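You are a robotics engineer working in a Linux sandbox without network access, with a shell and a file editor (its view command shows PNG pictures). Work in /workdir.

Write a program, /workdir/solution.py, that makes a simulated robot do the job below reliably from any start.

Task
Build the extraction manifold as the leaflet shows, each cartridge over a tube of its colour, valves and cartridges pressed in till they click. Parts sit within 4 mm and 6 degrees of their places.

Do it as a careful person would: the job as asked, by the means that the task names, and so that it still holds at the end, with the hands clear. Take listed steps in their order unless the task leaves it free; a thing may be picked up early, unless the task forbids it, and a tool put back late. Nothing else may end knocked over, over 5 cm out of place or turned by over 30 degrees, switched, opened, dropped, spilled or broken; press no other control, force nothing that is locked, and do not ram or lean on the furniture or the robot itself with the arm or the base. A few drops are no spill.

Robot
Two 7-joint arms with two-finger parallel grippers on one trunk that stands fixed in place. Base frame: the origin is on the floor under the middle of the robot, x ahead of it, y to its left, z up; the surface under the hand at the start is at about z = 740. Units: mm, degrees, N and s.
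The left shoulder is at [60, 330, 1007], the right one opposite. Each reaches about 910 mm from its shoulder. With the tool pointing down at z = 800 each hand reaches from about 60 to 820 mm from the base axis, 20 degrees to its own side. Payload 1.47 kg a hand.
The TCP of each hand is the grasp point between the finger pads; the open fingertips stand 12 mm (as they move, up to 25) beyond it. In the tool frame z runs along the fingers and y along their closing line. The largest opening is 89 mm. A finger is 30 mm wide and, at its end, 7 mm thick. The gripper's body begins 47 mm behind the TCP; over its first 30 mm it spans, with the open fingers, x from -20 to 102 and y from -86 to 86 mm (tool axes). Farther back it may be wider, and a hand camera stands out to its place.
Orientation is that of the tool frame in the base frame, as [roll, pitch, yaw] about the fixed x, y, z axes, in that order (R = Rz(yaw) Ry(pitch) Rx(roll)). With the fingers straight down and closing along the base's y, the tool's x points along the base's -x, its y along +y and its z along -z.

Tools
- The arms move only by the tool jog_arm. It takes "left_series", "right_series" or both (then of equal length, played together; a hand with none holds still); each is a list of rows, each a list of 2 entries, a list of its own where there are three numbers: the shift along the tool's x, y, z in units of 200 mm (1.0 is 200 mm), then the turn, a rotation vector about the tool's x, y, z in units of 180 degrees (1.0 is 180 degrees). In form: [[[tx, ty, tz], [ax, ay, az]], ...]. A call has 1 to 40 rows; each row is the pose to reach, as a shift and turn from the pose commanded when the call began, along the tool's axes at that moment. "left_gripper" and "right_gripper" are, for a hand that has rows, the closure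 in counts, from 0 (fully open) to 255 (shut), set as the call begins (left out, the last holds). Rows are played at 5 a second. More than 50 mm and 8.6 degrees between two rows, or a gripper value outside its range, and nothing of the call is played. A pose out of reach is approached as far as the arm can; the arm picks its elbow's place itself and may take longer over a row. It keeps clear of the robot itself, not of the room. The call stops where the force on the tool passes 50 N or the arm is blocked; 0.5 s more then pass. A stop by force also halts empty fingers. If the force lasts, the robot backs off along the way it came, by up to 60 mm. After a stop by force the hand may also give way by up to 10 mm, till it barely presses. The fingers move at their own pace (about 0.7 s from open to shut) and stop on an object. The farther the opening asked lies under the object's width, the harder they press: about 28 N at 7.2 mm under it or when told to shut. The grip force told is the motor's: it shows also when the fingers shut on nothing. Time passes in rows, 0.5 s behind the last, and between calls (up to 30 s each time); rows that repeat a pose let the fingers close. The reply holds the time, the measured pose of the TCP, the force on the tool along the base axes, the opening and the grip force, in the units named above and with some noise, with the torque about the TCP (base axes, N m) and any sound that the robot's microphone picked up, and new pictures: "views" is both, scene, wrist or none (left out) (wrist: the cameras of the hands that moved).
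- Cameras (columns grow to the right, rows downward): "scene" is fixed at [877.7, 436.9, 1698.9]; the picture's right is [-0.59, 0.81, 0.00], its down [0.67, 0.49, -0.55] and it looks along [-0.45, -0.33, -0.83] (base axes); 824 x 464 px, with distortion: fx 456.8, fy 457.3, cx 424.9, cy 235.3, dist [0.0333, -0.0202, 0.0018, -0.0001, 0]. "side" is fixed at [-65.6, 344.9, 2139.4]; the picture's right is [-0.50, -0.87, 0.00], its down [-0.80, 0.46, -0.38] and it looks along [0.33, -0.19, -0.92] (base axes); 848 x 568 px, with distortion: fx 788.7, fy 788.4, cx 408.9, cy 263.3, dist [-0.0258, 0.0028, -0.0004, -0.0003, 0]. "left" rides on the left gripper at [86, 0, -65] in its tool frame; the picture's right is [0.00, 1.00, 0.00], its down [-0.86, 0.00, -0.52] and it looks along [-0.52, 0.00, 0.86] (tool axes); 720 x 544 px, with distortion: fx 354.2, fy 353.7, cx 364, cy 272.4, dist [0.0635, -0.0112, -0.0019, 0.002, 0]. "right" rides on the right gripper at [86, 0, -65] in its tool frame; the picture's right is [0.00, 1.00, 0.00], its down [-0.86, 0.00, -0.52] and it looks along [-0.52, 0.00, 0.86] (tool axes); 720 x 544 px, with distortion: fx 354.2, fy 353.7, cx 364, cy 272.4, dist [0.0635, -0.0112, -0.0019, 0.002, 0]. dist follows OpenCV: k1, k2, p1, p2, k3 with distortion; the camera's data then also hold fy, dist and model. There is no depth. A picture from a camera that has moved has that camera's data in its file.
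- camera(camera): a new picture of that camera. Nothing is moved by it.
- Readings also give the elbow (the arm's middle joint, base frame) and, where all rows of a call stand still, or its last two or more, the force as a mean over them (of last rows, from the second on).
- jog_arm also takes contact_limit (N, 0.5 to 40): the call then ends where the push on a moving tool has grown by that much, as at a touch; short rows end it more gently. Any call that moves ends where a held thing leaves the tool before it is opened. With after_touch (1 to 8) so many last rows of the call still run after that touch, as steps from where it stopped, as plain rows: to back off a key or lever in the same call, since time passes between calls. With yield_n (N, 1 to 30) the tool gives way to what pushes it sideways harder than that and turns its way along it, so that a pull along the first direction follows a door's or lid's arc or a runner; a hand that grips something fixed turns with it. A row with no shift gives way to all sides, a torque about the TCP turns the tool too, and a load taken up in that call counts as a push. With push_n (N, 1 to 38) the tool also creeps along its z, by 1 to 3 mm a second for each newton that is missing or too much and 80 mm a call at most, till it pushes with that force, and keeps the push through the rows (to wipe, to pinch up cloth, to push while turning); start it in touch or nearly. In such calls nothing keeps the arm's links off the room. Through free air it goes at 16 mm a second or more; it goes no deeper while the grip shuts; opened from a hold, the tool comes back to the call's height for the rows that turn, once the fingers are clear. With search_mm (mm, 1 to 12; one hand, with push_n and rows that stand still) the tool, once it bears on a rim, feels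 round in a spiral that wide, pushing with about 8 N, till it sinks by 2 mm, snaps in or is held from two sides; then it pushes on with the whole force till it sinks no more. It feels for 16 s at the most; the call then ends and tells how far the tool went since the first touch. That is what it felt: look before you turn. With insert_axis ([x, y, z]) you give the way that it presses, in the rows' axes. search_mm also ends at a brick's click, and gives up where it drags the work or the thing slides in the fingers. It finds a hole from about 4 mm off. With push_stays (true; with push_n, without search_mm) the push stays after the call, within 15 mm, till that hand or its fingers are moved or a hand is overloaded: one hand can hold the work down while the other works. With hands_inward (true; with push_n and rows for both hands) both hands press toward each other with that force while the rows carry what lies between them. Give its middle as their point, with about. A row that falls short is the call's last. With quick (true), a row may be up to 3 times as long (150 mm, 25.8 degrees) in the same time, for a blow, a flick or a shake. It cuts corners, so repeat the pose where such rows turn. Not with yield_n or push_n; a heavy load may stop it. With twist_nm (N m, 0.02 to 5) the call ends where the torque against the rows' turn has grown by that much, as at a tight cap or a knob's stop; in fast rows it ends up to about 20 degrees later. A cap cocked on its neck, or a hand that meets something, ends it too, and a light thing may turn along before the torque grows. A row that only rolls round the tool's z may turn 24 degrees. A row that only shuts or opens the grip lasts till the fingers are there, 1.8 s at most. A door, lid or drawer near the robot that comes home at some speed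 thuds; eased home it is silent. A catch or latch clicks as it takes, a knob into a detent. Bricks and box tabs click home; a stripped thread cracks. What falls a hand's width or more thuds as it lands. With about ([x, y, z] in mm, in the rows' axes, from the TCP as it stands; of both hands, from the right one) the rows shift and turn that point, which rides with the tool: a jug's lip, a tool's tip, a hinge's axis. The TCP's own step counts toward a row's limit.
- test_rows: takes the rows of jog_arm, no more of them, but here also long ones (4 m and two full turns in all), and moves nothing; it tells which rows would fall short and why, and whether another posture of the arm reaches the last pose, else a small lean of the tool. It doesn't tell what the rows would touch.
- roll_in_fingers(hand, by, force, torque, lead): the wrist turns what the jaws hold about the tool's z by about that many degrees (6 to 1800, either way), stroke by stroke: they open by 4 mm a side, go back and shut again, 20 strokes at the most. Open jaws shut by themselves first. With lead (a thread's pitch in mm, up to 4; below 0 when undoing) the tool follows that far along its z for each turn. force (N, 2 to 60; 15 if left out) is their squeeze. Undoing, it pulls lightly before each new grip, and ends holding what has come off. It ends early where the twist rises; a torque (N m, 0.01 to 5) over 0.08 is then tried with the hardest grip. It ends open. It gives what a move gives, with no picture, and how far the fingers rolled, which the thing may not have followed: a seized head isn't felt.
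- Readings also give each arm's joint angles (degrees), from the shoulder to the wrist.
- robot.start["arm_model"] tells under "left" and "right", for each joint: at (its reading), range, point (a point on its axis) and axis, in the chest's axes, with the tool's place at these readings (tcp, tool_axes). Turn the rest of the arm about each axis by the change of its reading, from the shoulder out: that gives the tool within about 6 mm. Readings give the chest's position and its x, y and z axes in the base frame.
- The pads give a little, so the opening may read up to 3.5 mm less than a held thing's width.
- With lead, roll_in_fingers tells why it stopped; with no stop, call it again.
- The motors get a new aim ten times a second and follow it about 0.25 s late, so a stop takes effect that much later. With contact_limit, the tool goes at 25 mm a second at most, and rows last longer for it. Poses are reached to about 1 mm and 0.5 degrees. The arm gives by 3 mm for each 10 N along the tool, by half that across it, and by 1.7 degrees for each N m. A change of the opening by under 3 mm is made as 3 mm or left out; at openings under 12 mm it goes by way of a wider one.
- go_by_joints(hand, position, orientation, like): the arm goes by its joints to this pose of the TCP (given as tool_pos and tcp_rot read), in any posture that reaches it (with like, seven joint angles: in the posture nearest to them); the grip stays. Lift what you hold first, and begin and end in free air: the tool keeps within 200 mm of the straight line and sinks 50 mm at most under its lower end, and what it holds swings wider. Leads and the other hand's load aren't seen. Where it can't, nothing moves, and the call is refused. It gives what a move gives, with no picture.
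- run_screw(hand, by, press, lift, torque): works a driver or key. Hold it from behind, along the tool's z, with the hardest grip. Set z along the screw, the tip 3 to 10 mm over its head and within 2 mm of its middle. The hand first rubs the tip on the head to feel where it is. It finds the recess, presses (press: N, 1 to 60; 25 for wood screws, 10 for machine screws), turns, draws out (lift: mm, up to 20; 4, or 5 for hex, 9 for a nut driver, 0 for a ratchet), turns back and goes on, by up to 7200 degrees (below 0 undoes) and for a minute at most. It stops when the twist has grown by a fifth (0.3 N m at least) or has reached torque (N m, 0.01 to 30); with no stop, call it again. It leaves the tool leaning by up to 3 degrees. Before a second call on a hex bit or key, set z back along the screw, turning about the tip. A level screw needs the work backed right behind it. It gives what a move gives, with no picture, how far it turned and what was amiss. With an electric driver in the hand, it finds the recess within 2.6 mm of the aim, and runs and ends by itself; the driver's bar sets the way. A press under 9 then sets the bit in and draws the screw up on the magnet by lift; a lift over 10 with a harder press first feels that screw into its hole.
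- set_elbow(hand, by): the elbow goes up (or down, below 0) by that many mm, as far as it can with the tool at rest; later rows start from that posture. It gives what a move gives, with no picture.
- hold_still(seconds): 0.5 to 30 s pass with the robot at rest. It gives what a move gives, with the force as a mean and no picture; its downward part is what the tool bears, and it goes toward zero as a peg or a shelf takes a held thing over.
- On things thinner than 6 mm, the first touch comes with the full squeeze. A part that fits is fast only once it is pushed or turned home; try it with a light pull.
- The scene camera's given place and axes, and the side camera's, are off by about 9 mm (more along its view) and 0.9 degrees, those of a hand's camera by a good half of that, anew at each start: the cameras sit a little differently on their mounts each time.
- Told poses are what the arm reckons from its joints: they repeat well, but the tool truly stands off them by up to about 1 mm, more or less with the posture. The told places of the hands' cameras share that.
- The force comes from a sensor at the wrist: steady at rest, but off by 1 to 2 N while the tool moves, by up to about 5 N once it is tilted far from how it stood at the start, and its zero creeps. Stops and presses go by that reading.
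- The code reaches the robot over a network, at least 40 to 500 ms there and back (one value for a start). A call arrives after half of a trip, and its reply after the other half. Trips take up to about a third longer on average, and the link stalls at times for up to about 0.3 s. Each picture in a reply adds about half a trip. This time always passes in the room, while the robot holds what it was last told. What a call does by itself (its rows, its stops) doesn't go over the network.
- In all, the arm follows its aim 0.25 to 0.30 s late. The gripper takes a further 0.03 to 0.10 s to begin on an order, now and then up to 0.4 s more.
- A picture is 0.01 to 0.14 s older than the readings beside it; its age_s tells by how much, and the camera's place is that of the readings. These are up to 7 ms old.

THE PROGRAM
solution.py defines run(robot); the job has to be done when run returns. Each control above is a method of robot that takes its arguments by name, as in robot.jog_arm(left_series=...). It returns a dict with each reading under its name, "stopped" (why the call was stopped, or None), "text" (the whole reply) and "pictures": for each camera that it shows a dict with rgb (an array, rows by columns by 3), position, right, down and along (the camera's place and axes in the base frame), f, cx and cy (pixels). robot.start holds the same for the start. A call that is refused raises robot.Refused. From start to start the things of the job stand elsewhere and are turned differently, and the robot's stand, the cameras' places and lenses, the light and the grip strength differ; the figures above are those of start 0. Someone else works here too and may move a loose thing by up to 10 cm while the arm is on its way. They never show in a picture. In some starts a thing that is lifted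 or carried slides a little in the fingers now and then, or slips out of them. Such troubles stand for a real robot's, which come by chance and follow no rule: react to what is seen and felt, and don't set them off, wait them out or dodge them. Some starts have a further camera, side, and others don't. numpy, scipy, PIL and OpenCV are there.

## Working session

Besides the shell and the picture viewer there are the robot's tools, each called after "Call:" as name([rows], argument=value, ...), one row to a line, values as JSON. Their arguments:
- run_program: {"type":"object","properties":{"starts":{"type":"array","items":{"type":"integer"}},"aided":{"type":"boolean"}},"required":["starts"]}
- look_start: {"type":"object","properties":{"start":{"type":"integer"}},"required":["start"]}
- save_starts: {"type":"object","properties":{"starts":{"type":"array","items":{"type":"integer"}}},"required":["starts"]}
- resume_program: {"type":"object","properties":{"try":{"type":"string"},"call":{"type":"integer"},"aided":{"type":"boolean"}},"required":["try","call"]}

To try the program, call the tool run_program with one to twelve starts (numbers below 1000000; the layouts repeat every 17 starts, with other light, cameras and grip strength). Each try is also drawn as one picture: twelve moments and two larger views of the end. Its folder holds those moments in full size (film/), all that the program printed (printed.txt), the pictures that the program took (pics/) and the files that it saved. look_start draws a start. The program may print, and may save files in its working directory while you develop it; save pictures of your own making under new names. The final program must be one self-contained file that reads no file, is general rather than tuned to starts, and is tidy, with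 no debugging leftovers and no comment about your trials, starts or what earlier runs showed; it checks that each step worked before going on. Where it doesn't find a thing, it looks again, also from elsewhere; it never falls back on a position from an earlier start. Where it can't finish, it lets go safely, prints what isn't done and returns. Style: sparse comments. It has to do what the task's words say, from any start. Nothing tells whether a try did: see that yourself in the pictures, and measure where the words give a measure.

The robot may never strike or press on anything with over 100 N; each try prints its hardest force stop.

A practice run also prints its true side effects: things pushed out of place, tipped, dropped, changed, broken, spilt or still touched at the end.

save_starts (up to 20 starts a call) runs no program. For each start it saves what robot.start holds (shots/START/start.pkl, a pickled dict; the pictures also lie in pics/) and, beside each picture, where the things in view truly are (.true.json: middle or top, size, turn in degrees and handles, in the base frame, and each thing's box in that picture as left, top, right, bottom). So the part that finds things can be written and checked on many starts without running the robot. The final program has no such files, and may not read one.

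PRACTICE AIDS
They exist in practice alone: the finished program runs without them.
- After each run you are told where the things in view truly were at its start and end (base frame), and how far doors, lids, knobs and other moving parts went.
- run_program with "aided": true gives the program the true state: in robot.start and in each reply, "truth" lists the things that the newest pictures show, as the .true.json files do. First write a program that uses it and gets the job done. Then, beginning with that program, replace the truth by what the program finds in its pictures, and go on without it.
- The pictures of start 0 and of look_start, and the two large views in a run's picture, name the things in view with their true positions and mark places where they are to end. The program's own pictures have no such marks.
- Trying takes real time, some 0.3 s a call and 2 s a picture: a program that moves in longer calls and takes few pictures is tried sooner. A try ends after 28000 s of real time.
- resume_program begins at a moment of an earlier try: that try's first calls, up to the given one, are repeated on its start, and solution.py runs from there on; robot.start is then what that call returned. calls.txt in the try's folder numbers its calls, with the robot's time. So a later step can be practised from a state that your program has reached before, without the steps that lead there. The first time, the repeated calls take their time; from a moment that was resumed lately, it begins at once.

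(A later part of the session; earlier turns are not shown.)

```bash
cd /workdir && cat src/a_geometry.py src/b_shapes.py src/c_vision.py
```

```text
"""Builds the extraction manifold: rack, tubes, lid, valves, cartridges.

The left hand assembles. The right hand picks lying parts up and hands them over.
Units are mm, degrees and N.
"""
import collections
import contextlib
import copy
import functools
import itertools

import cv2
import numpy as np
from scipy import ndimage
from scipy.optimize import least_squares
from scipy.spatial.transform import Rotation

TABLE = 740.0
X, Y, Z = np.eye(3)


# ---------------------------------------------------------------- geometry

def length(v):
    return np.linalg.norm(v, axis=-1)


def unit(v):
    v = np.asarray(v, float)
    return v / (length(v)[..., None] + 1e-12)


def dot(a, b):
    return (a * b).sum(-1)


def cross(a, b):
    return a[..., [1, 2, 0]] * b[..., [2, 0, 1]] - a[..., [2, 0, 1]] * b[..., [1, 2, 0]]


def turn(axis, degrees=1.0):
    return cv2.Rodrigues(np.asarray(axis, float) * np.radians(degrees))[0]


def rotvec(R):
    return Rotation.from_matrix(R).as_rotvec(degrees=True)


def wrap(degrees):
    return (degrees + 180.0) % 360.0 - 180.0


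def heading(v):
    return np.degrees(np.arctan2(v[1], v[0]))


def frame(z, x):
    """Axes with the given z, and with x as near to the given one as can be."""
    z = unit(z)
    x = unit(x - z * (z @ x))
    return np.c_[x, cross(z, x), z]


def downward(yaw, lean=0.0):
    """Tool axes with the fingers down; the camera looks toward `yaw`, and so does the lean."""
    return turn(Z, yaw) @ turn(Y, -lean) @ np.diag([-1.0, 1.0, -1.0])


class Pose:
    def __init__(self, p=(0, 0, 0), R=np.eye(3)):
        self.p, self.R = np.array(p, float), R

    def __matmul__(self, other):
        return Pose(self(other.p), self.R @ other.R)

    def __add__(self, shift):
        return Pose(self.p + shift, self.R)

    def __sub__(self, shift):
        return Pose(self.p - shift, self.R)

    def __call__(self, points):
        return self.p + np.asarray(points) @ self.R.T

    def local(self, points):
        return (points - self.p) @ self.R

    def inverse(self):
        return Pose(-self.p @ self.R, self.R.T)

    @property
    def yaw(self):
        return heading(self.R[:, 0])


def alike(a, b, distance):
    return length(a.p - b.p) < distance and np.trace(a.R.T @ b.R) > 2.95


def turned(pose, R, pivot):
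    return Pose(pivot, R) @ (pose - pivot)


def standing(x, y, yaw, z=TABLE):
    return Pose((x, y, z), turn(Z, yaw))


class Box:
    def __init__(self, pose, half):
        self.pose, self.half = pose, half

    def moved(self, pose):
        return Box(pose @ self.pose, self.half)

    def distance(self, points):
        d = np.abs(self.pose.local(points)) - self.half
        return length(np.maximum(d, 0)) + np.minimum(d.max(-1), 0)

    def hides(self, eye, points):
        start = self.pose.local(eye)
        way = self.pose.local(points) - start + 1e-9
        a, b = (-self.half - start) / way, (self.half - start) / way
        near, far = np.minimum(a, b).max(-1), np.maximum(a, b).min(-1)
        return (near < far) & (far > 0) & ((1 - near) * length(way) > 1.0)

    def skin(self, spacing):
        ticks = [np.linspace(-h, h, int(np.ceil(2 * h / spacing)) + 1) for h in self.half]
        points = np.stack(np.meshgrid(*ticks), -1).reshape(-1, 3)
        return self.pose(points[(np.abs(points) > self.half - 1e-6).any(1)])


def span(x, y, z, R=np.eye(3)):
    """A box from its range along each axis; a single number is a half width."""
    ranges = np.array([(-r, r) if np.isscalar(r) else sorted(r) for r in (x, y, z)], float)
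    return Box(Pose(R @ ranges.mean(1), R), (ranges[:, 1] - ranges[:, 0]) / 2)


def clearance(points, boxes, most=200.0):
    """Each point's distance from the nearest box."""
    flat = points.reshape(-1, 3)
    middle = (flat.min(0) + flat.max(0)) / 2
    reach = length(flat.max(0) - middle) + most
    least = np.full(points.shape[:-1], most)
    for box in boxes:
        if box.distance(middle) < reach:
            least = np.minimum(least, box.distance(points))
    return least
# ---------------------------------------------------------------- shapes

GREY, RED, YELLOW, BLUE, GREEN, OWN = range(6)
COLOURS = {RED: "red", YELLOW: "yellow", BLUE: "blue"}
COLUMNS = {RED: -46.0, YELLOW: 0.0, BLUE: 46.0}
GRID = [(x, y) for y in (24.0, -24.0) for x in COLUMNS.values()]
ROW = [(x, 0.0) for x in np.arange(-100.0, 101.0, 40.0)]
LENS = Pose((86.4, 0, -65.8), np.array([[0, -0.8555, -0.5179], [1, 0, 0], [0, -0.5179, 0.8555]]))
LENS_TILT = 31.2


def edge(points, tangent, outward, channel, face, other=0 * Z):
    """Samples of an edge whose inside is high in `channel`.

    With two faces it shows as an outline; with one it is a mark on that face.
    """
    columns = points, tangent, outward, face, other
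    return np.c_[np.hstack(np.broadcast_arrays(*map(np.atleast_2d, columns))),
                 np.full(len(points), channel)]


def line(a, b, spacing):
    count = max(1, round(length(b - a) / spacing))
    return a + (np.arange(count)[:, None] + 0.5) / count * (b - a)


def spokes(count, offset=0.0):
    angles = 2 * np.pi * (np.arange(count) + offset) / count
    return np.c_[np.cos(angles), np.sin(angles), np.zeros(count)]


def box_edges(box, channel, spacing, trim=0.5, axes=(0, 1, 2)):
    rows = []
    for i, s, t in itertools.product(axes, (-1, 1), (-1, 1)):
        j, k = (i + 1) % 3, (i + 2) % 3
        along, a, b = box.pose.R[:, i], s * box.pose.R[:, j], t * box.pose.R[:, k]
        middle = box.pose.p + a * box.half[j] + b * box.half[k]
        end = along * (box.half[i] - trim)
        rows.append(edge(line(middle - end, middle + end, spacing), along, a + b, channel, a, b))
    return rows


def rectangle(middle, u, v, channel, face, spacing, sign=1):
    return [edge(line(middle + s * a - 0.85 * b, middle + s * a + 0.85 * b, spacing), unit(b),
                 sign * s * unit(a), channel, face)
            for a, b in ((u, v), (v, u)) for s in (-1, 1)]


def holes(places, z, radius, face=Z):
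    out = spokes(12)
    return [edge(radius * out + (x, y, z), cross(Z, out), -out, GREY, face) for x, y in places]


class Shape:
    """A thing that stands on the bench; its origin is under its middle.

    `opaque` boxes hide other things, and `shades` hide its own edges.
    """

    def __init__(self, name, top, half, boxes, edges, places=(), opaque=None, shades=()):
        self.name, self.top, self.half, self.places = name, top, half, places
        self.boxes, self.opaque, self.shades = boxes, opaque or boxes, shades
        self.edges = np.vstack(edges)
        self.points = np.vstack([box.skin(15) for box in boxes])

    def hides(self, eye, points):
        return np.any([np.zeros(len(points)), *(box.hides(eye, points) for box in self.shades)], 0)


def outline(half, heights, spacing):
    return box_edges(span(*half, heights), GREY, spacing, trim=8, axes=(0, 1))


def stand(name, top, radius):
    half = (125, 32)
    return Shape(name, top, half, [span(*half, (0, top))], outline(half, (top - 8, top), 9) + holes(ROW, top, radius), ROW)


def rack():
    half = (73.5, 48.5)
    edges = outline(half, (0, 4), 5) + outline(half, (52, 58), 5) + holes(GRID, 56, 8.5)
    opaque = [span(*half, (52, 55)), span(66, 38, (4, 52))]
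    boxes = [span(*half, (0, 58)), span(7, 7, (58, 96))]
    return Shape("rack", 58, half, boxes, edges, GRID, opaque, [*opaque, span(9, 9, (59, 98))])


def lid():
    half = (83, 58)
    edges = outline(half, (25, 38), 5) + holes(GRID, 38, 5.25)
    boxes = [span(*half, (0, 38)), span(7, 7, (38, 59))]
    return Shape("lid", 38, half, boxes, edges, GRID, [span(*half, (25, 38))], [span(9, 9, (39, 61))])


def tank(empty):
    walls = [span((s * 75, s * 83), 58, (0, 113)) for s in (-1, 1)]
    walls += [span(83, (s * 50, s * 58), (0, 113)) for s in (-1, 1)]
    fittings = span(66, (-88, -58), (0, 70))
    edges = rectangle(113 * Z, 83 * X, 58 * Y, GREY, Z, 6) + rectangle(113 * Z, 75 * X, 50 * Y, GREY, Z, 6, -1) * empty
    for (colour, x), face in itertools.product(COLUMNS.items(), (-Y, Y)):
        edges += rectangle(np.array([x, -58, 99]), 12 * X, 8 * Z, colour, face, 5)
    return Shape("tank", 113, (83, 58), walls + [fittings, span(83, 58, (0, 11))], edges)


def leaflet():
    slope = turn(X, 57.5)
    board = span(210, (0, 297), (-3, 4), slope).moved(Pose((0, -20, 0)))
    edges = [edge(line(np.array([-205, -20, 3]), np.array([205, -20, 3]), 12), X, -Y, GREY, Z)]
    for s in (-1, 1):
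        corner = np.array([s * 210, -20, 5])
        edges.append(edge(line(corner, corner + 200 * slope[:, 1], 12), slope[:, 1], s * X, GREY, slope[:, 2]))
    return Shape("leaflet", 3, (210, 20), [board, span(210, (-20, 172), (0, 6)), span(210, (135, 172), (0, 250))], edges)


class Rod:
    """A round part. Its origin is the middle of its top; z runs to its tip and x to its tap.

    `rest` is the height of its top and its slope when it lies. It is picked up `across` so far
    from its top, and held from above with the fingertips at `depth`.
    """

    def __init__(self, name, sections, rest, across, depth, tap=None, bore=None):
        self.name, self.sections, self.tap = name, sections, tap
        self.rest, self.across, self.depth = rest, across, depth
        self.length = sections[-1][1]
        self.radius = self.radius_at(self.length / 2)
        mark = tap or next(span(r, r, (a, b)) for a, b, r, channel in sections if channel == OWN)
        self.mark, self.mark_half = mark.pose.p, mark.half
        self.boxes = [span(r, r, (a, b)) for a, b, r, _ in sections] + ([tap] if tap else [])
        self.opaque = self.boxes
        self.roll = 15 if tap else 0.01
        self.core = np.outer(np.linspace(3, self.length - 12, 8), Z)
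        self.points = np.vstack([r * spokes(8) + s * Z for a, b, r, _ in sections
                                 for s in np.linspace(a, b, 2 + int((b - a) / 12))]
                                + ([tap.skin(14)] if tap else []))
        edges = box_edges(tap, GREEN, 1.5) if tap else []
        edges += holes([(0, 0)], bore[1], bore[0], -Z) if bore else []
        out, before, after = spokes(32), spokes(32, -0.5), spokes(32, 0.5)
        for a, b, r, channel in sections:
            if channel is None:
                continue
            edges += [edge(r * out + s, Z, out, channel, before, after) for s in line(a * Z, b * Z, 2.5)]
            for s, end in ((a, -Z), (b, Z)):
                rim = r * out + s * Z
                if channel == OWN:
                    edges.append(edge(rim, cross(Z, out), end, OWN, out))
                elif self.radius_at(s + end[2] * 0.1) < r - 0.5:
                    edges.append(edge(rim, cross(Z, out), out + end, channel, out, end))
        self.edges = np.vstack(edges)

    def radius_at(self, s):
        return sum(r * ((s >= a) & (s < b)) for a, b, r, _ in self.sections)

    def hides_mark(self, eyes):
        return (eyes[:, 0] < -0.8 * length(eyes[:, :2])) & bool(self.tap)

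    def hides(self, eye, points):
        way = points + np.array([1.5, 3, 5, 8, 12, 17, 23, 30])[:, None, None] * unit(eye - points)
        hidden = (length(way[..., :2]) < self.radius_at(way[..., 2]) - 0.4).any(0)
        hidden &= length(points[:, :2]) > self.radius_at(points[:, 2]) - 3
        return hidden | Box(self.tap.pose, self.tap.half - 0.3).hides(eye, points) if self.tap else hidden


TANK, FILLED_TANK = TANKS = tank(empty=True), tank(empty=False)
RACK, LID = PLATES = rack(), lid()
LEAFLET = leaflet()
LOW_STAND, HIGH_STAND = stand("valve stand", 20, 2.6), stand("stand", 48, 9)
VALVE = Rod("valve", [(0, 27.3, 6.1, GREY), (27.3, 35, 1.8, GREY)], (6, 0), 30, 10,
            tap=span((9.3, 12.7), 1.45, (11.4, 25.2)), bore=(2.15, 1.3))
CARTRIDGE = Rod("cartridge", [(0, 2.5, 9.9, GREY), (2.5, 6.5, 7.9, GREY), (6.5, 30.4, 8.15, OWN),
                              (30.4, 66.3, 7.9, GREY), (66.3, 74.1, 2, GREY)], (9.8, 1.7), 48, 14)
TUBE = Rod("tube", [(0, 2, 8, None), (2, 20, 8.3, OWN), (20, 85, 8, None)], (8, 0), 50, 22)


class Thing:
    def __init__(self, shape, pose, colour=GREY):
        self.shape, self.pose, self.colour = shape, pose, colour
        self.support = self.seen = 0.0

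    def __str__(self):
        return f"{COLOURS.get(self.colour, '')} {self.shape.name}".strip()

    @property
    def upright(self):
        return self.pose.R[2, 2] < -0.9

    @property
    def tip(self):
        return self.pose(self.shape.length * Z)

    @property
    def middle(self):
        return self.pose(self.shape.length / 2 * Z)

    @property
    def mark(self):
        return self.pose(self.shape.mark)

    def at(self, pose):
        return Thing(self.shape, pose, self.colour)

    def boxes(self):
        return [box.moved(self.pose) for box in self.shape.boxes]

    def points(self):
        return self.pose(self.shape.points)

    def places(self):
        return self.pose([(x, y, self.shape.top) for x, y in self.shape.places])


def solids(things):
    return [box for thing in things for box in thing.boxes()]


def screens(things):
    return [box.moved(thing.pose) for thing in things for box in thing.shape.opaque]


def fingertip(width):
    """How far the fingers stand beyond the TCP; they swing on 56 mm links."""
    return np.sqrt(56 ** 2 - (width / 2 - 8.5) ** 2) - 30.6


def gripper(width):
    """Boxes in the tool frame: eight for the fingers and their links, then the body and the camera."""
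    tip, w = fingertip(width), width / 2
    boxes = []
    for s in (-1, 1):
        boxes += [span(15, (s * w, s * (w + 7)), (tip - 42, tip)),
                  span(8, (s * w, s * (w + 13)), (tip - 42, tip - 14)),
                  span(13, (s * (w + 1), s * (w + 20)), (tip - 58, tip - 38)),
                  span(15, (s * 8, s * max(56, w + 32)), (-55, tip - 56))]
    return boxes + [span(7, 50 + 0.83 * w, (-88, -50)), span((-24, 31), 51, (-80, -47)),
                    span((-34, 36), 51, (-150, -80)), span(40, 54, (-195, -150)), span(65, 65, (-260, -195)),
                    span((-56, -30), 18, (-118, -81)), span((36, 72), 6, (-128, -95)), span((70, 109), 15, (-100, -64))]
# ---------------------------------------------------------------- vision

def channels(rgb):
    r, g, b = np.moveaxis(rgb.astype(np.float32), -1, 0)
    return np.stack([(r + g + b) / 3, r - np.maximum(g, b), np.minimum(r, g) - b,
                     b - np.maximum(r, g), g - np.maximum(r, b)])


def vividness(rgb):
    return channels(rgb) / (rgb.max(-1) + 25.0)


def mounted(told, mount):
    return told @ Pose(mount[:3], turn(mount[3:]))


class View:
    """An undistorted hand-camera picture; `mount` is that camera's correction, shared by its views."""

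    def __init__(self, picture, mount, fingers):
        self.K = np.array([[picture["f"], 0, picture["cx"]], [0, picture["fy"], picture["cy"]], [0, 0, 1]])
        size = picture["rgb"].shape[1::-1]
        maps = cv2.initUndistortRectifyMap(self.K, np.array(picture["dist"]), None, self.K, size, cv2.CV_32FC1)
        self.rgb = cv2.remap(picture["rgb"], *maps, cv2.INTER_CUBIC, borderMode=cv2.BORDER_REPLICATE)
        self.margin = np.array([26, 14])
        axes = np.c_[picture["right"], picture["down"], picture["along"]]
        self.told = Pose(picture["position"], Rotation.from_matrix(axes).as_matrix())
        self.mount, self.fingers = mount, fingers

    @property
    def pose(self):
        return mounted(self.told, self.mount)

    def without(self, boxes):
        view = copy.copy(self)
        view.fingers = self.fingers + boxes
        return view

    def project(self, points, pose=None):
        q = (pose or self.pose).local(points) @ self.K.T
        return q[..., :2] / np.maximum(q[..., 2:], 1.0)

    def ray(self, pixel):
        return unit(self.pose.R @ np.linalg.solve(self.K, np.r_[pixel, 1]))

    def shows(self, points, boxes=()):
        uv, eye = self.project(points), self.pose.p
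        shown = ((uv > self.margin) & (uv < self.rgb.shape[1::-1] - self.margin)).all(-1)
        for box in (*self.fingers, *boxes):
            if shown.any():
                shown[shown] = ~box.hides(eye, points[shown])
        return shown

    def sample(self, uv):
        return cv2.remap(self.rgb, uv.astype(np.float32), None, cv2.INTER_LINEAR,
                         borderMode=cv2.BORDER_REPLICATE)


def plan(middle, half, step, z):
    x, y = np.meshgrid(*(m + np.arange(-h, h + step / 2, step) for m, h in zip(middle, half)))
    return np.stack([x, y, np.full_like(x, z)], -1)


def outline_field(views, grid):
    """Low inside bright outlines that lie in the grid's plane, high just outside them."""
    total, count = np.zeros((2, *grid.shape[:2]), np.float32), 0.5
    for view in views:
        shown = ndimage.binary_erosion(view.shows(grid), iterations=3, border_value=1)
        grey = np.log(view.sample(view.project(grid)).mean(-1, dtype=np.float32) + 30)
        slope = np.array(np.gradient(cv2.GaussianBlur(grey, None, 0.8)))
        total += shown * slope / (np.hypot(*slope) + 0.06)
        count = count + shown
    total /= count
    return cv2.GaussianBlur(np.gradient(total[0], axis=0) + np.gradient(total[1], axis=1), None, 0.7)


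def locate(shape, views, middle, half, yaws, count=1, floor=TABLE, step=2.0):
    """The likeliest places of a shape's outline around `middle`."""
    radius = int(np.hypot(*shape.half) / step) + 2
    grid = plan(middle, np.add(half, radius * step), step, floor + shape.top)
    field = outline_field(views, grid).astype(np.float32)
    around = plan((0, 0), (radius * step,) * 2, step, 0)
    scores = []
    for yaw in yaws:
        inside = (shape.half - np.abs(around @ turn(Z, yaw))[..., :2]).min(-1)
        template = np.clip(inside / step + 0.5, 0, 1)
        if shape in TANKS:
            template -= np.clip((inside - 8) / step + 0.5, 0, 1)
        scores.append(-cv2.matchTemplate(field, template.astype(np.float32), cv2.TM_CCORR))
    best, which = np.max(scores, 0), np.argmax(scores, 0)
    places = grid[radius:-radius, radius:-radius]
    found = []
    for _ in range(count):
        peak = np.unravel_index(best.argmax(), best.shape)
        found.append(Thing(shape, standing(*places[peak][:2], yaws[which[peak]], floor)))
        best[length(places - places[peak]) < 25] = -np.inf
    return found


def match_edges(view, thing, pose, reach, boxes):
    """For each visible edge sample: its place, image normal, the pixel found and how clearly."""
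    rows = thing.shape.edges
    eye = pose.local(view.pose.p)
    sight = unit(eye - rows[:, :3])
    first, second = dot(sight, rows[:, 9:12]), dot(sight, rows[:, 12:15])
    rows = rows[np.where(rows[:, 12:15].any(1), first * second < 0, first > 0.3)]
    rows = rows[~thing.shape.hides(eye, rows[:, :3]) & view.shows(pose(rows[:, :3]), boxes)]
    if not len(rows):
        return None
    uv = view.project(pose(rows[:, :3]))
    along = unit(view.project(pose(rows[:, :3] + 0.1 * rows[:, 3:6])) - uv)
    normal = along[:, ::-1] * (1, -1)
    normal *= np.sign(dot(normal, view.project(pose(rows[:, :3] + 0.1 * rows[:, 6:9])) - uv))[:, None]
    pixels = max(1.5, reach * view.K[0, 0] / np.median(length(eye - rows[:, :3])))
    offsets = np.arange(-np.ceil(pixels) - 2, np.ceil(pixels) + 2.1, 0.5)
    across = uv[:, None] + offsets[:, None] * normal[:, None]
    rgb = np.mean([view.sample(across + s * along[:, None]) for s in (-0.8, 0, 0.8)], 0)
    channel = np.where(rows[:, 15] == OWN, thing.colour, rows[:, 15]).astype(int)
    index = np.arange(len(rows))
    fall = -2 * ndimage.gaussian_filter1d(channels(rgb)[channel, index], 1.4, order=1, mode="nearest")
    peaks = fall * (fall >= np.roll(fall, 1, 1)) * (fall >= np.roll(fall, -1, 1)) * (np.abs(offsets) <= pixels)
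    best = (np.sqrt(np.maximum(peaks, 0)) * np.exp(-(offsets / pixels) ** 2)).argmax(1).clip(1, len(offsets) - 2)
    a, b, c = (fall[index, best + k] for k in (-1, 0, 1))
    offset = offsets[best] + 0.25 * np.clip((a - c) / np.minimum(a - 2 * b + c, -1e-6), -1, 1)
    clarity = np.clip(peaks[index, best] / (2.5 + 0.035 * rgb.mean(-1)[index, best]) - 0.5, 0, 1)
    return rows[:, :3], normal, uv + offset[:, None] * normal, clarity, pixels


def fit(thing, views, spread, boxes=(), axes=np.eye(3), pivot=None, reaches=(6, 4, 2.5, 1.5, 1)):
    """The thing moved onto its edges in the views.

    `spread` is how far it may shift along, and turn about, `axes`. The result's `support` is the
    share of its visible edges that were found, and `seen` is their number.
    """
    pivot = thing.pose.p if pivot is None else pivot
    # Each view gets a small image shift and a glare width of its own.
    stiffness = 1 / np.r_[spread, [0.5, 0.5, 0.5] * len(views)] ** 2
    x = np.zeros(len(stiffness))

    def posed():
        R = turn(axes @ x[3:6])
        return Pose(pivot + axes @ x[:3] + R @ (thing.pose.p - pivot), R @ thing.pose.R)

    for reach in reaches:
        matches = [match_edges(view, thing, posed(), reach, boxes) for view in views]
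        for _ in range(3):
            H, g, pose = np.diag(stiffness), stiffness * x, posed()
            found = seen = 0
            for k, (view, match) in enumerate(zip(views, matches)):
                if match is None:
                    continue
                local, normal, target, clarity, pixels = match
                points, own = pose(local), slice(6 + 3 * k, 9 + 3 * k)
                uv = view.project(points)
                slope = np.stack([dot(normal, view.project(points + 0.01 * e) - uv) for e in np.eye(3)], 1) / 0.01
                J = np.zeros((len(points), len(x)))
                J[:, :3] = slope @ axes
                J[:, 3:6] = np.radians(cross(points - pivot - axes @ x[:3], slope) @ axes)
                J[:, own] = np.c_[normal, np.ones(len(points))]
                error = dot(normal, uv - target) + J[:, own] @ x[own]
                weight = clarity / (1 + (error / (0.4 * pixels)) ** 2) ** 2
                H += J.T @ (weight[:, None] * J)
                g += J.T @ (weight * error)
                found += clarity[np.abs(error) < 0.6 * pixels].sum()
                seen += len(points)
            x -= np.linalg.solve(H, g)
    result = thing.at(posed())
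    result.support, result.seen = found / max(seen, 1), seen
    return result


def fit_standing(thing, views, boxes=(), give=1.0, **options):
    return fit(thing, views, (8, 8, 3 if thing.shape is HIGH_STAND else give, 0.1, 0.1, 4), boxes, **options)


def find_dots(view, thing):
    """Pairs of a place on the thing and the pixel of the dark dot that is seen there."""
    pairs = []
    for local, place in zip(thing.shape.places, thing.places()):
        grid = plan(place[:2], (11, 11), 0.5, place[2])
        if not view.shows(grid[::11, ::11]).all():
            continue
        grey = view.sample(view.project(grid)).mean(-1)
        dark = np.clip(1 - grey / np.percentile(grey, 70), 0.12, 1) - 0.12
        if dark.max() < 0.2:
            continue
        middle = (grid * dark[..., None]).sum((0, 1)) / dark.sum()
        if dark[length(grid - middle) > 8].sum() < 0.03 * dark.sum():
            pairs.append(((*local, thing.shape.top), view.project(middle)))
    return pairs


def calibrate(views, thing):
    """Corrects the mount of the views' camera from the dots on a thing, if enough of them agree."""
    sightings, floor = [], thing.pose.p[2]
    for view in views:
        if view.shows(thing.places()).sum() >= 3:
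            here, = locate(thing.shape, [view], thing.pose.p[:2], (26, 26), thing.pose.yaw + np.arange(-4, 5, 2), floor=floor)
            pairs = find_dots(view, fit_standing(here, [view], give=3))
            if len(pairs) >= 3:
                sightings.append((view, *map(np.array, zip(*pairs))))
    if len(sightings) < 3:
        return False

    def errors(x):
        pose = standing(*x[6:], floor)
        misses = [view.project(pose(local), mounted(view.told, x[:6])) - uv for view, local, uv in sightings]
        return np.r_[np.vstack(misses).ravel(), 0.1 * x[:3], x[3:6]]

    x = least_squares(errors, np.r_[views[0].mount, thing.pose.p[:2], thing.pose.yaw], loss="soft_l1", f_scale=0.7).x
    agreed = (length(errors(x)[:-6].reshape(-1, 2)) < 2).sum() >= 18
    if agreed:
        views[0].mount[:] = x[:6]
    return agreed
```

```bash
cd /workdir && cat src/d_search.py src/e_arm.py
```

```text
# ---------------------------------------------------------------- search

def surest(things):
    """The best supported of the things that were well seen, or None."""
    return max((thing for thing in things if thing.seen > 90 and thing.support > 0.45), key=lambda thing: thing.support, default=None)


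def find_standing(shape, views, others, middle=(520, 110), half=(320, 540), floor=TABLE):
    """A thing of that shape that stands clear of the others, or None."""
    yaws = np.arange(51.0, 130.0, 3.0) if shape is LEAFLET else np.arange(0.0, 180.0, 3.0)
    flips = {"tank": (0, 180), "leaflet": (180,)}.get(shape.name, (0,))
    return surest(fit_standing(guess.at(guess.pose @ Pose(R=turn(Z, flip))), views, screens(others))
                  for guess in locate(shape, views, middle, half, yaws, 4, floor) for flip in flips
                  if clearance(np.array([(*guess.pose.p[:2], TABLE)]), solids(others))[0] > 30)


def find_fallen(shape, views, others):
    """A plate that lies askew or on top of other things, or None."""
    return surest(fit(guess, views, (8, 8, 20, 10, 10, 4), screens(others), reaches=(16, 12, 9, 6, 4, 2.5, 1.5, 1))
                  for height in (10, 30, 55, 100)
                  for guess in locate(shape, views, (520, 110), (320, 540), np.arange(0.0, 180.0, 4.0), 4, TABLE + height))


def find_again(thing, views, others):
    """A standing thing at or near its last place, turned as little as its symmetry allows."""
    here = fit_standing(thing, views, screens(others))
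    there = find_standing(thing.shape, views, others, thing.pose.p[:2], (120, 120), thing.pose.p[2])
    if here.seen > 20 and here.support > max(0.45, there.support - 0.1 if there else 0):
        return here
    if there and thing.shape not in TANKS and abs(wrap(there.pose.yaw - thing.pose.yaw)) > 90:
        there.pose = there.pose @ Pose(R=turn(Z, 180))
    return there


def find_by_dots(shape, views):
    """A thing with dots, found in single views of a camera whose mount is not yet known."""
    sightings = [(len(find_dots(view, thing)) + thing.support, thing) for view in views
                 for guess in locate(shape, [view], (450, -50), (230, 300), np.arange(50, 131, 4), 4)
                 for thing in [fit_standing(guess, [view], give=3)]]
    score, thing = max(sightings, key=lambda sighting: sighting[0])
    return thing if score > 4 else None


def spots(view):
    """Coloured patches in a view: colour, ray and area on a unit sphere."""
    vivid = vividness(cv2.GaussianBlur(view.rgb, None, 0.8))
    for colour in (RED, YELLOW, BLUE, GREEN):
        _, _, stats, middles = cv2.connectedComponentsWithStats((vivid[colour] > 0.2).astype(np.uint8))
        for area, middle in zip(stats[1:, cv2.CC_STAT_AREA], middles[1:]):
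            ray = view.ray(middle)
            if area >= 6:
                yield colour, ray, area * (ray @ view.pose.R[:, 2]) ** 3 / view.K[0, 0] ** 2


def lying(shape, yaw, roll=0.0):
    """Axes of a rod at rest with its tip toward `yaw` and its tap rolled away from straight up."""
    return turn(Z, yaw) @ turn(Y, shape.rest[1]) @ frame(X, Z) @ turn(Z, roll)


def likeness(shape, colour, poses, views, boxes):
    """How much the views look like the rod, for each of the poses."""
    places, axes = np.array([pose.p for pose in poses])[:, None], np.array([pose.R for pose in poses])
    axis = axes[:, None, :, 2]
    s, r, channel = np.array([(s, r, channel) for a, b, r, channel in shape.sections if b - a > 5 and channel is not None
                              for s in np.linspace(a + 2.5, b - 2.5, 1 + int((b - a) / 8))]).T
    core, r, n = places + s[:, None] * axis, r[:, None], 2 * len(s)
    half = shape.mark_half[2]
    mark = places + (shape.mark + np.outer((2 - half, 0, half - 2, -half - 2.5, half + 2.5), Z)) @ axes.transpose(0, 2, 1)
    ends = places + np.array([[-5], [shape.length + 5]]) * axis
    total, count = 0.0, 3.0
    for view in views:
        side = unit(cross(axis, mark[:, 1:2] - view.pose.p))
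        front = cross(axis, side)
        points = np.concatenate([core + r * (0.9 * front + k * side) for k in (-0.45, 0.45)]
                                + [core + k * (r + 3.5) * side for k in (-1, 1)]
                                + [ends, mark + shape.mark_half[1] * front], 1)
        shown, rgb = view.shows(points, boxes), view.sample(view.project(points))
        shown[:, -5:] &= ~shape.hides_mark(((view.pose.p - places) @ axes)[:, 0])[:, None]
        vivid = np.clip(vividness(rgb)[colour] / 0.12 - 1, -1, 1)
        grey = np.log(rgb.min(-1) + 20.0)
        lighter = np.clip((grey[:, :n] - grey[:, n:2 * n]) / 0.25 - 1, -1, 1)
        if shape.tap:
            lighter = np.maximum(lighter, np.minimum(vivid[:, :n], 0.5))
        sides = np.where(np.tile(channel, 2) == OWN, np.minimum(vivid[:, :n], -vivid[:, n:2 * n]), lighter)
        beyond = np.clip((grey[:, :n].max(1)[:, None] - grey[:, -7:-5]) / 0.3 - 1, -1, 1)
        band = np.c_[vivid[:, -5:-2], np.minimum(-vivid[:, -2:], vivid[:, -5:-2].max(1)[:, None])]
        weight = np.c_[shown[:, :n] & shown[:, n:2 * n], shown[:, -7:-5] * (shape is not TUBE), 1.5 * shown[:, -5:]]
        total = total + (weight * np.c_[sides, beyond, band]).sum(1)
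        count = count + weight.sum(1)
    return total / count


def search(rod, views, boxes, axes, shifts, turns=((0,), (0,), (0,)), pivot=None):
    """The rod at the likeliest of its poses when shifted along, and turned about, `axes`."""
    pivot = rod.pose.p if pivot is None else pivot
    leans = [turned(rod.pose, turn(axes @ angles), pivot) for angles in itertools.product(*turns)]
    poses = [pose + axes @ shift for pose in leans for shift in itertools.product(*shifts)]
    scores = likeness(rod.shape, rod.colour, poses, views, boxes)
    best = poses[scores.argmax()]
    good = [pose for pose, score in zip(poses, scores) if score > scores.max() - 0.03 and np.trace(pose.R.T @ best.R) > 2.7]
    return rod.at(Pose(np.mean([pose.p for pose in good], 0),
                       Rotation.from_matrix([pose.R for pose in good]).mean().as_matrix()))


def settle(rod, views, boxes):
    """Fits a rod that lies, or stands in a hole; the support also tells how like the rod it looks."""
    roll, reaches, middle = rod.shape.roll, (4, 2.5, 1.5, 1), rod.middle
    if rod.upright:
        rod = fit(rod, views, (1.5, 1.5, 3, 1.5, 1.5, roll), boxes, pivot=middle, reaches=reaches)
    else:
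        axes = frame(rod.pose.R[:, 2], Z)
        rod = search(rod, views, boxes, axes, ((0,), (-3, 0, 3), range(-10, 11, 2)), ((-7, 0, 7), (0,), (0,)), middle)
        rod = fit(rod, views, (1, 6, 6, 10, 2, roll), boxes, axes, middle, reaches)
    score = likeness(rod.shape, rod.colour, [rod.pose], views, boxes)[0]
    rod.support = (rod.support + score) / 2 - 0.2 * (rod.shape is TUBE and not rod.upright)
    if rod.upright:
        rod.pose = turned(rod.pose, frame(-Z, rod.pose.R[:, 0]) @ rod.pose.R.T, rod.middle)
    return rod


def lowest_top(shape, hole):
    """Where the top of a rod is when it stands as deep as can be in a stand's hole."""
    return hole + 27 * Z if shape is VALVE else np.r_[hole[:2], TABLE + 5 + shape.length]


def rod_guesses(shape, eye, ray, scene):
    """Poses of a rod whose coloured mark lies on the ray."""
    guesses = []
    for yaw, roll in itertools.product(range(0, 360, 6), (-110, -45, 0, 45, 110) if shape.tap else (0,)):
        R = lying(shape, yaw, roll)
        mark = R @ shape.mark
        guesses.append(Pose(eye + ray * (TABLE + shape.rest[0] + mark[2] - eye[2]) / ray[2] - mark, R))
    room = clearance(np.array([guess(shape.core) for guess in guesses]), screens(scene), 10).min(1)
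    guesses = [guess for guess, free in zip(guesses, room > 1) if free]
    for stand in scene:
        if stand.shape is (LOW_STAND if shape is VALVE else HIGH_STAND):
            variants = [(yaw, 0) for yaw in range(0, 360, 20)] if shape.tap else [(0, lift) for lift in (0, 5, 10)]
            for hole, (yaw, lift) in itertools.product(stand.places(), variants):
                pose = Pose(lowest_top(shape, hole) + lift * Z, downward(yaw))
                if length(cross(pose(shape.mark) - eye, ray)) < 12:
                    guesses.append(pose)
    return guesses


def shortlist(guesses, scores):
    """The likeliest of the guesses, the likeliest that points another way, and the likeliest upright one."""
    axes = np.array([guess.R[:, 2] for guess in guesses])
    scores = scores + 0.3 * (axes[:, 2] < -0.9)
    others = axes @ axes[scores.argmax()] < 0.5
    picks = {scores.argmax(), (scores + 9 * others).argmax(), (scores + 9 * (axes[:, 2] < -0.9)).argmax()}
    return [guesses[k] for k in picks if scores[k] > max(0.1, scores.max() - 0.3)]


def overlap(rod, other):
    room = min(clearance(a.pose(a.shape.core), b.boxes()).min() for a, b in ((rod, other), (other, rod)))
    return room < 1 or length(rod.mark - other.mark) < 5


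def find_rods(shapes, views, scene, near=None, radius=np.inf):
    """Rods of these shapes that the views show, the surest first."""
    boxes = screens(scene)
    patches = []
    for view in views:
        eye = view.pose.p
        for colour, ray, area in spots(view):
            low, high = (eye + ray * (TABLE + h - eye[2]) / min(ray[2], -0.1) for h in (10, 85))
            area *= length(low - eye) ** 2
            on_bench = ray[2] < -0.45 and 170 < low[0] < 930 and -520 < high[1] < 760
            close = near is None or length(cross(near - eye, ray)) < radius
            sized = 8 < area < 300 if colour == GREEN else 60 < area < 1100
            if on_bench and close and sized and view.shows(high[None], boxes)[0]:
                patches.append((area * ray[2] ** 4, view, colour, ray, low, high))
    found = []
    for _, view, colour, ray, low, high in sorted(patches, key=lambda patch: -patch[0]):
        eye = view.pose.p
        if any(rod.colour == colour and rod.support > 0.55 and length(cross(rod.mark - eye, ray)) < 12 for rod in found):
            continue
        witnesses = [other for other in views if other.shows(np.array([low, high]), boxes).any()]
        witnesses = sorted(witnesses, key=lambda other: (other is not view, length(other.pose.p - low)))[:4]
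        rods = []
        for shape in shapes:
            guesses = rod_guesses(shape, eye, ray, scene) if (shape is VALVE) == (colour == GREEN) else []
            guesses = [guess for guess in guesses if view.shows(guess(shape.mark[None]), boxes)[0]]
            if guesses:
                rods += [settle(Thing(shape, guess, colour), witnesses, boxes)
                         for guess in shortlist(guesses, likeness(shape, colour, guesses, witnesses, boxes))]
        for rod in sorted(rods, key=lambda rod: rod.support)[-1:]:
            rivals = [other for other in found if overlap(rod, other)]
            if rod.support > max([0.4] + [other.support for other in rivals]):
                found = [other for other in found if other not in rivals] + [rod]
    return sorted(found, key=lambda rod: -rod.support)


def turn_to_tap(rod, views, boxes):
    """The rod turned about its axis to where the views show its tap."""
    if not rod.shape.tap:
        return rod
    poses, scores = [rod.pose @ Pose(R=turn(Z, roll)) for roll in range(0, 360, 5)], 0.0
    points = np.array([pose(rod.shape.tap.skin(2)) for pose in poses])
    for view in views:
        eyes = np.array([pose.local(view.pose.p) for pose in poses])
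        shown = view.shows(points, boxes) & ~rod.shape.hides_mark(eyes)[:, None]
        green = np.clip(vividness(view.sample(view.project(points)))[GREEN], 0, 0.25)
        scores = scores + (shown * (green - 0.05)).sum(1)
    return rod.at(poses[scores.argmax()])


def best_fit(rod, guesses, views, spread, boxes, axes):
    """The best supported of the fits that begin at the guesses, which are pairs of a cost and a pose."""
    def fitted(pose):
        return fit(rod.at(pose), views, (*spread, rod.shape.roll), boxes, axes, pose(rod.shape.length * Z), (3, 2, 1.5, 1, 0.7))

    best = max(((cost, fitted(pose)) for cost, pose in guesses), key=lambda pair: pair[1].support - pair[0])[1]
    return fitted(turn_to_tap(best, views, boxes).pose) if rod.shape.tap else best


def slides(rod, axes, grip, tilts, shifts):
    """Ways in which a rod may have turned about the closing line and shifted between the pads."""
    for tilt, shift in itertools.product(tilts, itertools.product(*shifts)):
        yield 0.005 * (abs(tilt) + length(shift)), turned(rod.pose, turn(axes[:, 1], tilt), grip) + axes @ shift


def measure_offered(rod, views, boxes, axes):
    """A rod in the other hand; `axes` are toward that hand, along its closing line and along the rod."""
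    steps, near = np.arange(-10, 11, 2), (0, -2.5, 2.5)
    rod = search(turn_to_tap(rod, views, boxes), views, boxes, axes, (steps, (-3, 0, 3), steps))
    guesses = slides(rod, axes, rod.pose(rod.shape.across * Z), (0, -8, 8), (near, (0,), near))
    return best_fit(rod, guesses, views, (3, 2, 3, 1, 1.5), boxes, axes)


def measure_held(rod, view, axes):
    """A rod that hangs in the camera's own hand, with the height of its tip known."""
    rod = turn_to_tap(rod, [view], ())
    guesses = slides(rod, axes, rod.pose.p, range(-16, 17, 4), ((0, -2.5, 2.5, -5, 5), (0,), (0,)))
    guesses = [(cost, pose + (rod.tip[2] - rod.at(pose).tip[2]) * Z) for cost, pose in guesses]
    return best_fit(rod, guesses, [view], (3, 1, 0.2, 1.5, 3), (), axes)


def measure_slide(rod, view, axes):
    """How far the coloured mark of a rod in the camera's own hand has slid between the pads."""
    mark = copy.copy(rod.shape)
    mark.edges = mark.edges[mark.edges[:, 15] != GREY]
    found = fit(Thing(mark, rod.pose, rod.colour), [view], (2, 0.1, 2, 0.1, 1, mark.roll), (), axes, reaches=(5, 3, 2, 1))
    return length(view.project(found.mark) - view.project(rod.mark)) * length(rod.mark - view.pose.p) / view.K[0, 0]


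def measure_plate(plate, view, axes):
    """The rack or the lid in the camera's own hand."""
    return fit(plate, [view], (1, 0.5, 3, 0.3, 3, 2), axes=axes, pivot=plate.boxes()[-1].pose.p)


def measure_seated(rod, views, boxes):
    return fit(rod, views, (0.3, 0.3, 3, 4, 4, rod.shape.roll), boxes, pivot=rod.tip)
# ---------------------------------------------------------------- arms

CLUTTER = span(2000, 2000, (0, TABLE + 115))
GIVE_ALONG, GIVE_ACROSS, GIVE_OUTWARD = 0.3, 0.15, 0.2
AIMS = (0, 0), (20, 0), (40, 0), (0, -25)  # the camera's pitch, and the angle of the target off its axis


class Setback(Exception):
    """A step that did not work out and may be tried again."""


class Chain:
    """Kinematics of one arm."""

    def __init__(self, model, chest):
        self.at, self.limits = np.array(model["at"]), np.array(model["range"])
        self.points, self.axes = chest(model["point"]), unit(model["axis"]) @ chest.R.T
        self.tool = chest @ Pose(model["tcp"], Rotation.from_matrix(np.array(model["tool_axes"]).T).as_matrix())
        self.shoulder = self.points[0]

    def forward(self, q):
        R, t = np.eye(3), np.zeros(3)
        points, axes = np.zeros((2, 7, 3))
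        for i in range(7):
            points[i], axes[i] = R @ self.points[i] + t, R @ self.axes[i]
            R = R @ turn(self.axes[i], q[i] - self.at[i])
            t = points[i] - R @ self.points[i]
        return Pose(t, R) @ self.tool, points, axes

    def solve(self, pose, q):
        """Joint angles near q, with the same swivel, that are well within their limits; or None."""
        q, free = np.array(q, float), [0, 1, 3, 4, 5, 6]
        for _ in range(25):
            tool, points, axes = self.forward(q)
            error = np.r_[pose.p - tool.p, 200 * np.radians(rotvec(pose.R @ tool.R.T))]
            if length(error) < 0.1:
                q[6] = wrap(q[6])
                margin = np.minimum(q - self.limits[:, 0], self.limits[:, 1] - q).min()
                return q if margin > 8 and q[3] > 28 else None
            J = np.c_[cross(axes, tool.p - points), 200 * axes][free].T
            step = np.degrees(J.T @ np.linalg.solve(J @ J.T + 25 * np.eye(6), error))
            q[free] += step * min(1.0, 30 / np.abs(step).max())
        return None

    def postures(self, pose):
        """Elbow-up joint angles for a pose, the most upright first."""
        wrist = pose.p - 250 * pose.R[:, 2] - self.shoulder
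        reach = np.hypot(*wrist[:2])
        for swivel in (0, 25, -25, 50, -50) if reach < 800 else ():
            q = np.array([heading(wrist) * self.axes[0, 2] - swivel, (reach - 480) / 4.5, swivel,
                          np.clip(225 - reach / 4, 45, 170), 0, 70, 0])
            twist = self.forward(q)[0].R.T @ pose.R
            q[6] = heading((twist[0, 0] + twist[1, 1], twist[1, 0] - twist[0, 1]))
            q = self.solve(pose, q * np.r_[np.ones(6), np.sign(self.axes[6] @ self.tool.R[:, 2])])
            if q is not None:
                yield q

    def reaches(self, *poses):
        """Whether the poses can be reached one from the other."""
        return any(all(self.solve(pose, q) is not None for pose in poses[1:]) for q in self.postures(poses[0]))


@functools.lru_cache(None)
def gripper_skin(width):
    boxes = gripper(width)
    return np.vstack([box.skin(8) for box in boxes[:8]] + [box.skin(18) for box in boxes[8:]])


class Arm:
    """One arm with its camera. `load` is what it holds, in the tool frame."""

    def __init__(self, robot, side, bench):
        self.robot, self.side, self.bench = robot, side, bench
        chest = Pose(robot.start["chest position"], np.array(robot.start["chest axes"]).T)
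        self.chain = Chain(robot.start["arm_model"][side], chest)
        self.sign = 1 if side == "left" else -1
        self.home = Pose((330, self.sign * 540, 1090), downward(self.sign * 120))
        self.mount, self.other = np.zeros(6), None
        self.load, self.grasp, self.clicked, self.barred = None, None, False, []
        self.read(robot.start)

    def read(self, reply):
        R = Rotation.from_euler("xyz", reply[f"{self.side}_tcp_rot"], degrees=True).as_matrix()
        self.reply, self.pose = reply, Pose(reply[f"{self.side}_tool_pos"], R)
        self.width, self.force = reply[f"{self.side}_width"], np.array(reply[f"{self.side}_ft_force"])
        self.joints = np.array(reply[f"{self.side}_joint angles"])
        self.clicked |= "snap" in str(reply.get("heard"))

    def command(self, name, **arguments):
        reply = getattr(self.robot, name)(**arguments)
        self.read(reply)
        self.other.read(reply)
        for arm in (self, self.other):
            if arm.load and arm.width < 5:
                lost, arm.load = arm.load, None
                raise Setback(f"the {lost} slipped out of the {arm.side} hand")

    def boxes(self):
        return [box.moved(self.pose) for box in gripper(self.width)]

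    def held(self):
        return self.load.at(self.pose @ self.load.pose)

    def holds(self, thing):
        self.load = thing.at(self.pose.inverse() @ thing.pose)

    def carrying(self, pose):
        """The hand's pose that puts the load at the given one."""
        return pose @ self.load.pose.inverse()

    def reaches(self, *poses):
        """Whether the poses are within reach, and unlike any that the arm failed to get to."""
        return not any(alike(pose, other, 40) for pose in poses for other in self.barred) and self.chain.reaches(*poses)

    def awkwardness(self, pose):
        """Least where the camera stands on the far side of the hand."""
        return pose.R[:, 0] @ (self.chain.shoulder - pose.p)

    def skin(self, width=None):
        points = gripper_skin(round(self.width if width is None else width))
        return np.vstack([points, self.load.pose(self.load.shape.points)]) if self.load else points

    def play(self, rows, width=None, **options):
        """Plays shifts and turns (tool axes); tells whether the move was stopped."""
        options[f"{self.side}_series"] = [[(shift / 200).tolist(), (twist / 180).tolist()] for shift, twist in rows]
        if width is not None:
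            options[f"{self.side}_gripper"] = int(np.clip(round((89.5 - width) / 0.353), 0, 255))
        self.command("jog_arm", **options)
        return bool(self.reply["stopped"])

    def nudge(self, shift=0 * Z, twist=0 * Z, step=35.0, rest=0, **options):
        """Shifts and turns the aim in a straight line (base axes)."""
        count = int(max(1, np.ceil(length(shift) / step), np.ceil(length(twist) / 8)))
        rows = [(shift @ self.pose.R * k / count, twist @ self.pose.R * k / count) for k in range(1, count + 1)]
        return self.play(rows + rows[-1:] * rest, **options)

    def jog(self, pose, **options):
        stopped = self.nudge(pose.p - self.pose.p, rotvec(pose.R @ self.pose.R.T), **options)
        if "contact_limit" not in options and length(pose.p - self.pose.p) > 6:
            raise Setback(f"the {self.side} hand fell short of its aim")
        return stopped

    def feel(self, pose, limit=4.0, step=5.0):
        """Moves slowly toward a pose until it touches something; returns the way that is left."""
        self.jog(pose, step=max(step, length(pose.p - self.pose.p) / 38), contact_limit=limit)
        return length(pose.p - self.pose.p)

    def descend(self, pose, *legs, limit=3.0):
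        """Feels down toward a pose in legs, each a height and a step that corrects the error of the last.

        Returns the height at which it touched something, or None.
        """
        for height, step in legs:
            if height < self.pose.p[2] - pose.p[2]:
                self.feel(pose + height * Z, limit, step)
                if self.reply["stopped"]:
                    return self.pose.p[2] - pose.p[2]
        return None

    def grip(self, thing, widths):
        if self.nudge(width=0, rest=4):
            self.nudge(width=0, rest=4)
        if not widths[0] < self.width < widths[1]:
            raise Setback(f"the {self.side} hand did not get hold of the {thing}")
        self.holds(thing)

    def open(self, width):
        self.load = None
        self.nudge(width=width, rest=2)

    def look(self):
        self.nudge(views="wrist", width=None if self.load else 89, rest=4 * (not self.load and self.width < 80))
        return View(self.reply["pictures"][self.side], self.mount, self.boxes()[:8])

    def obstacles(self):
        return [CLUTTER, *self.bench.boxes(), *self.other.boxes(), *(self.other.held().boxes() if self.other.load else [])]

    def above(self, pose, width=None):
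        """The lowest pose straight above this one that stands in free air."""
        points, boxes, rise = pose(self.skin(width)), [CLUTTER, *self.bench.boxes()], 0.0
        while (room := clearance(points + rise * Z, boxes, 30).min()) < 27 and rise < 400:
            rise += 29 - room
        return pose + rise * Z

    def rise(self):
        shift = self.above(self.pose).p - self.pose.p
        if shift[2] > 6:
            self.nudge(shift)

    def sweeps_free(self, q0, q1):
        points, count = self.skin()[::3], 3 + int(np.abs(q1 - q0) @ (1.5, 1, 1, 1, 1, 1, 0.5) / 6)
        path = np.array([self.chain.forward(q)[0](points) for q in np.linspace(q0, q1, count)])
        room = clearance(path, self.obstacles(), 20).min(1)
        return room[-1] > 0 and room.min() > min(18, room[0] - 3, room[-1] - 3)

    def routes(self, goal):
        """Ways to the goal as lists of pose and joint angles, the most direct first."""
        def raised(pose, near, z):
            high = pose + (z - pose.p[2]) * Z
            return [(high, self.chain.solve(high, near))] if z > pose.p[2] + 15 else []

        low = min(self.pose.p[2], goal.p[2])
        home = [(self.home, q) for q in itertools.islice(self.chain.postures(self.home), 1)]
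        for detour, q, level in itertools.product(([], home), list(self.chain.postures(goal))[:3], (0, 40, 90, 150, 220)):
            route = raised(self.pose, self.joints, low + level) + detour + raised(goal, q, low + level) + [(goal, q)]
            joints = [self.joints] + [q for _, q in route]
            if all(q is not None for q in joints) and all(map(self.sweeps_free, joints, joints[1:])):
                yield route

    def glide(self, q):
        """Follows in rows the way that the joints would take."""
        for part in np.split(np.linspace(self.joints, q, 61)[1:], 2):
            poses = [self.pose.inverse() @ self.chain.forward(angles)[0] for angles in part]
            self.play([(pose.p, rotvec(pose.R)) for pose in poses])

    def travel(self, goal):
        """Goes to a pose in free air by the joints."""
        self.rise()
        for pose, q in next(self.routes(goal), ()):
            angles = Rotation.from_matrix(pose.R).as_euler("xyz", degrees=True)
            try:
                self.command("go_by_joints", hand=self.side, position=pose.p.tolist(),
                             orientation=angles.tolist(), like=q.tolist())
            except self.robot.Refused:
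                self.glide(q)
                self.nudge(pose.p - self.pose.p, rotvec(pose.R @ self.pose.R.T))
            if not alike(pose, self.pose, 6):
                break
        if not alike(goal, self.pose, 6):
            self.barred.append(goal)
            raise Setback(f"the {self.side} arm found no free way")

    def park(self):
        if length(self.pose.p - self.home.p) > 10:
            self.travel(self.home)

    def viewpoints(self, points, distance, slant, boxes, facing):
        """Free poses that show the points, the clearest first, each with its line of sight."""
        middle = (points.min(0) + points.max(0)) / 2
        inward, options = heading(self.chain.shoulder - middle), []
        for farther, (pitch, aside), yaw in itertools.product((0, 50, 110), AIMS, range(-135, 136, 45)):
            R = downward(inward + yaw, pitch - LENS_TILT)
            sight = downward(inward + yaw, pitch + aside)[:, 2]
            eye = middle - (distance + farther) * sight
            hidden = np.mean(np.any([box.hides(eye, points) for box in boxes], 0))
            cost = 300 * hidden + farther + 0.1 * abs(yaw) + 1.5 * abs(abs(pitch + aside) - slant) + abs(aside)
            options.append((cost - 300 * sight @ facing, Pose(eye - R @ LENS.p, R), sight))
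        for _, pose, sight in sorted(options, key=lambda option: option[0]):
            if clearance(pose(self.skin()), self.obstacles(), 30).min() > 22 and self.reaches(pose):
                yield pose, sight

    def views_of(self, points, distance=230, slant=10, boxes=(), count=2, facing=0 * Z):
        """Pictures of the points from different sides; `facing` is the way to look, if it matters."""
        self.other.park()
        views, sights = [], []
        for pose, sight in self.viewpoints(points, distance, slant, boxes, facing):
            if all(sight @ other < 0.93 for other in sights):
                with contextlib.suppress(Setback):
                    self.travel(pose)
                    views.append(self.look())
                    sights.append(sight)
            if len(views) == count:
                break
        return views
```

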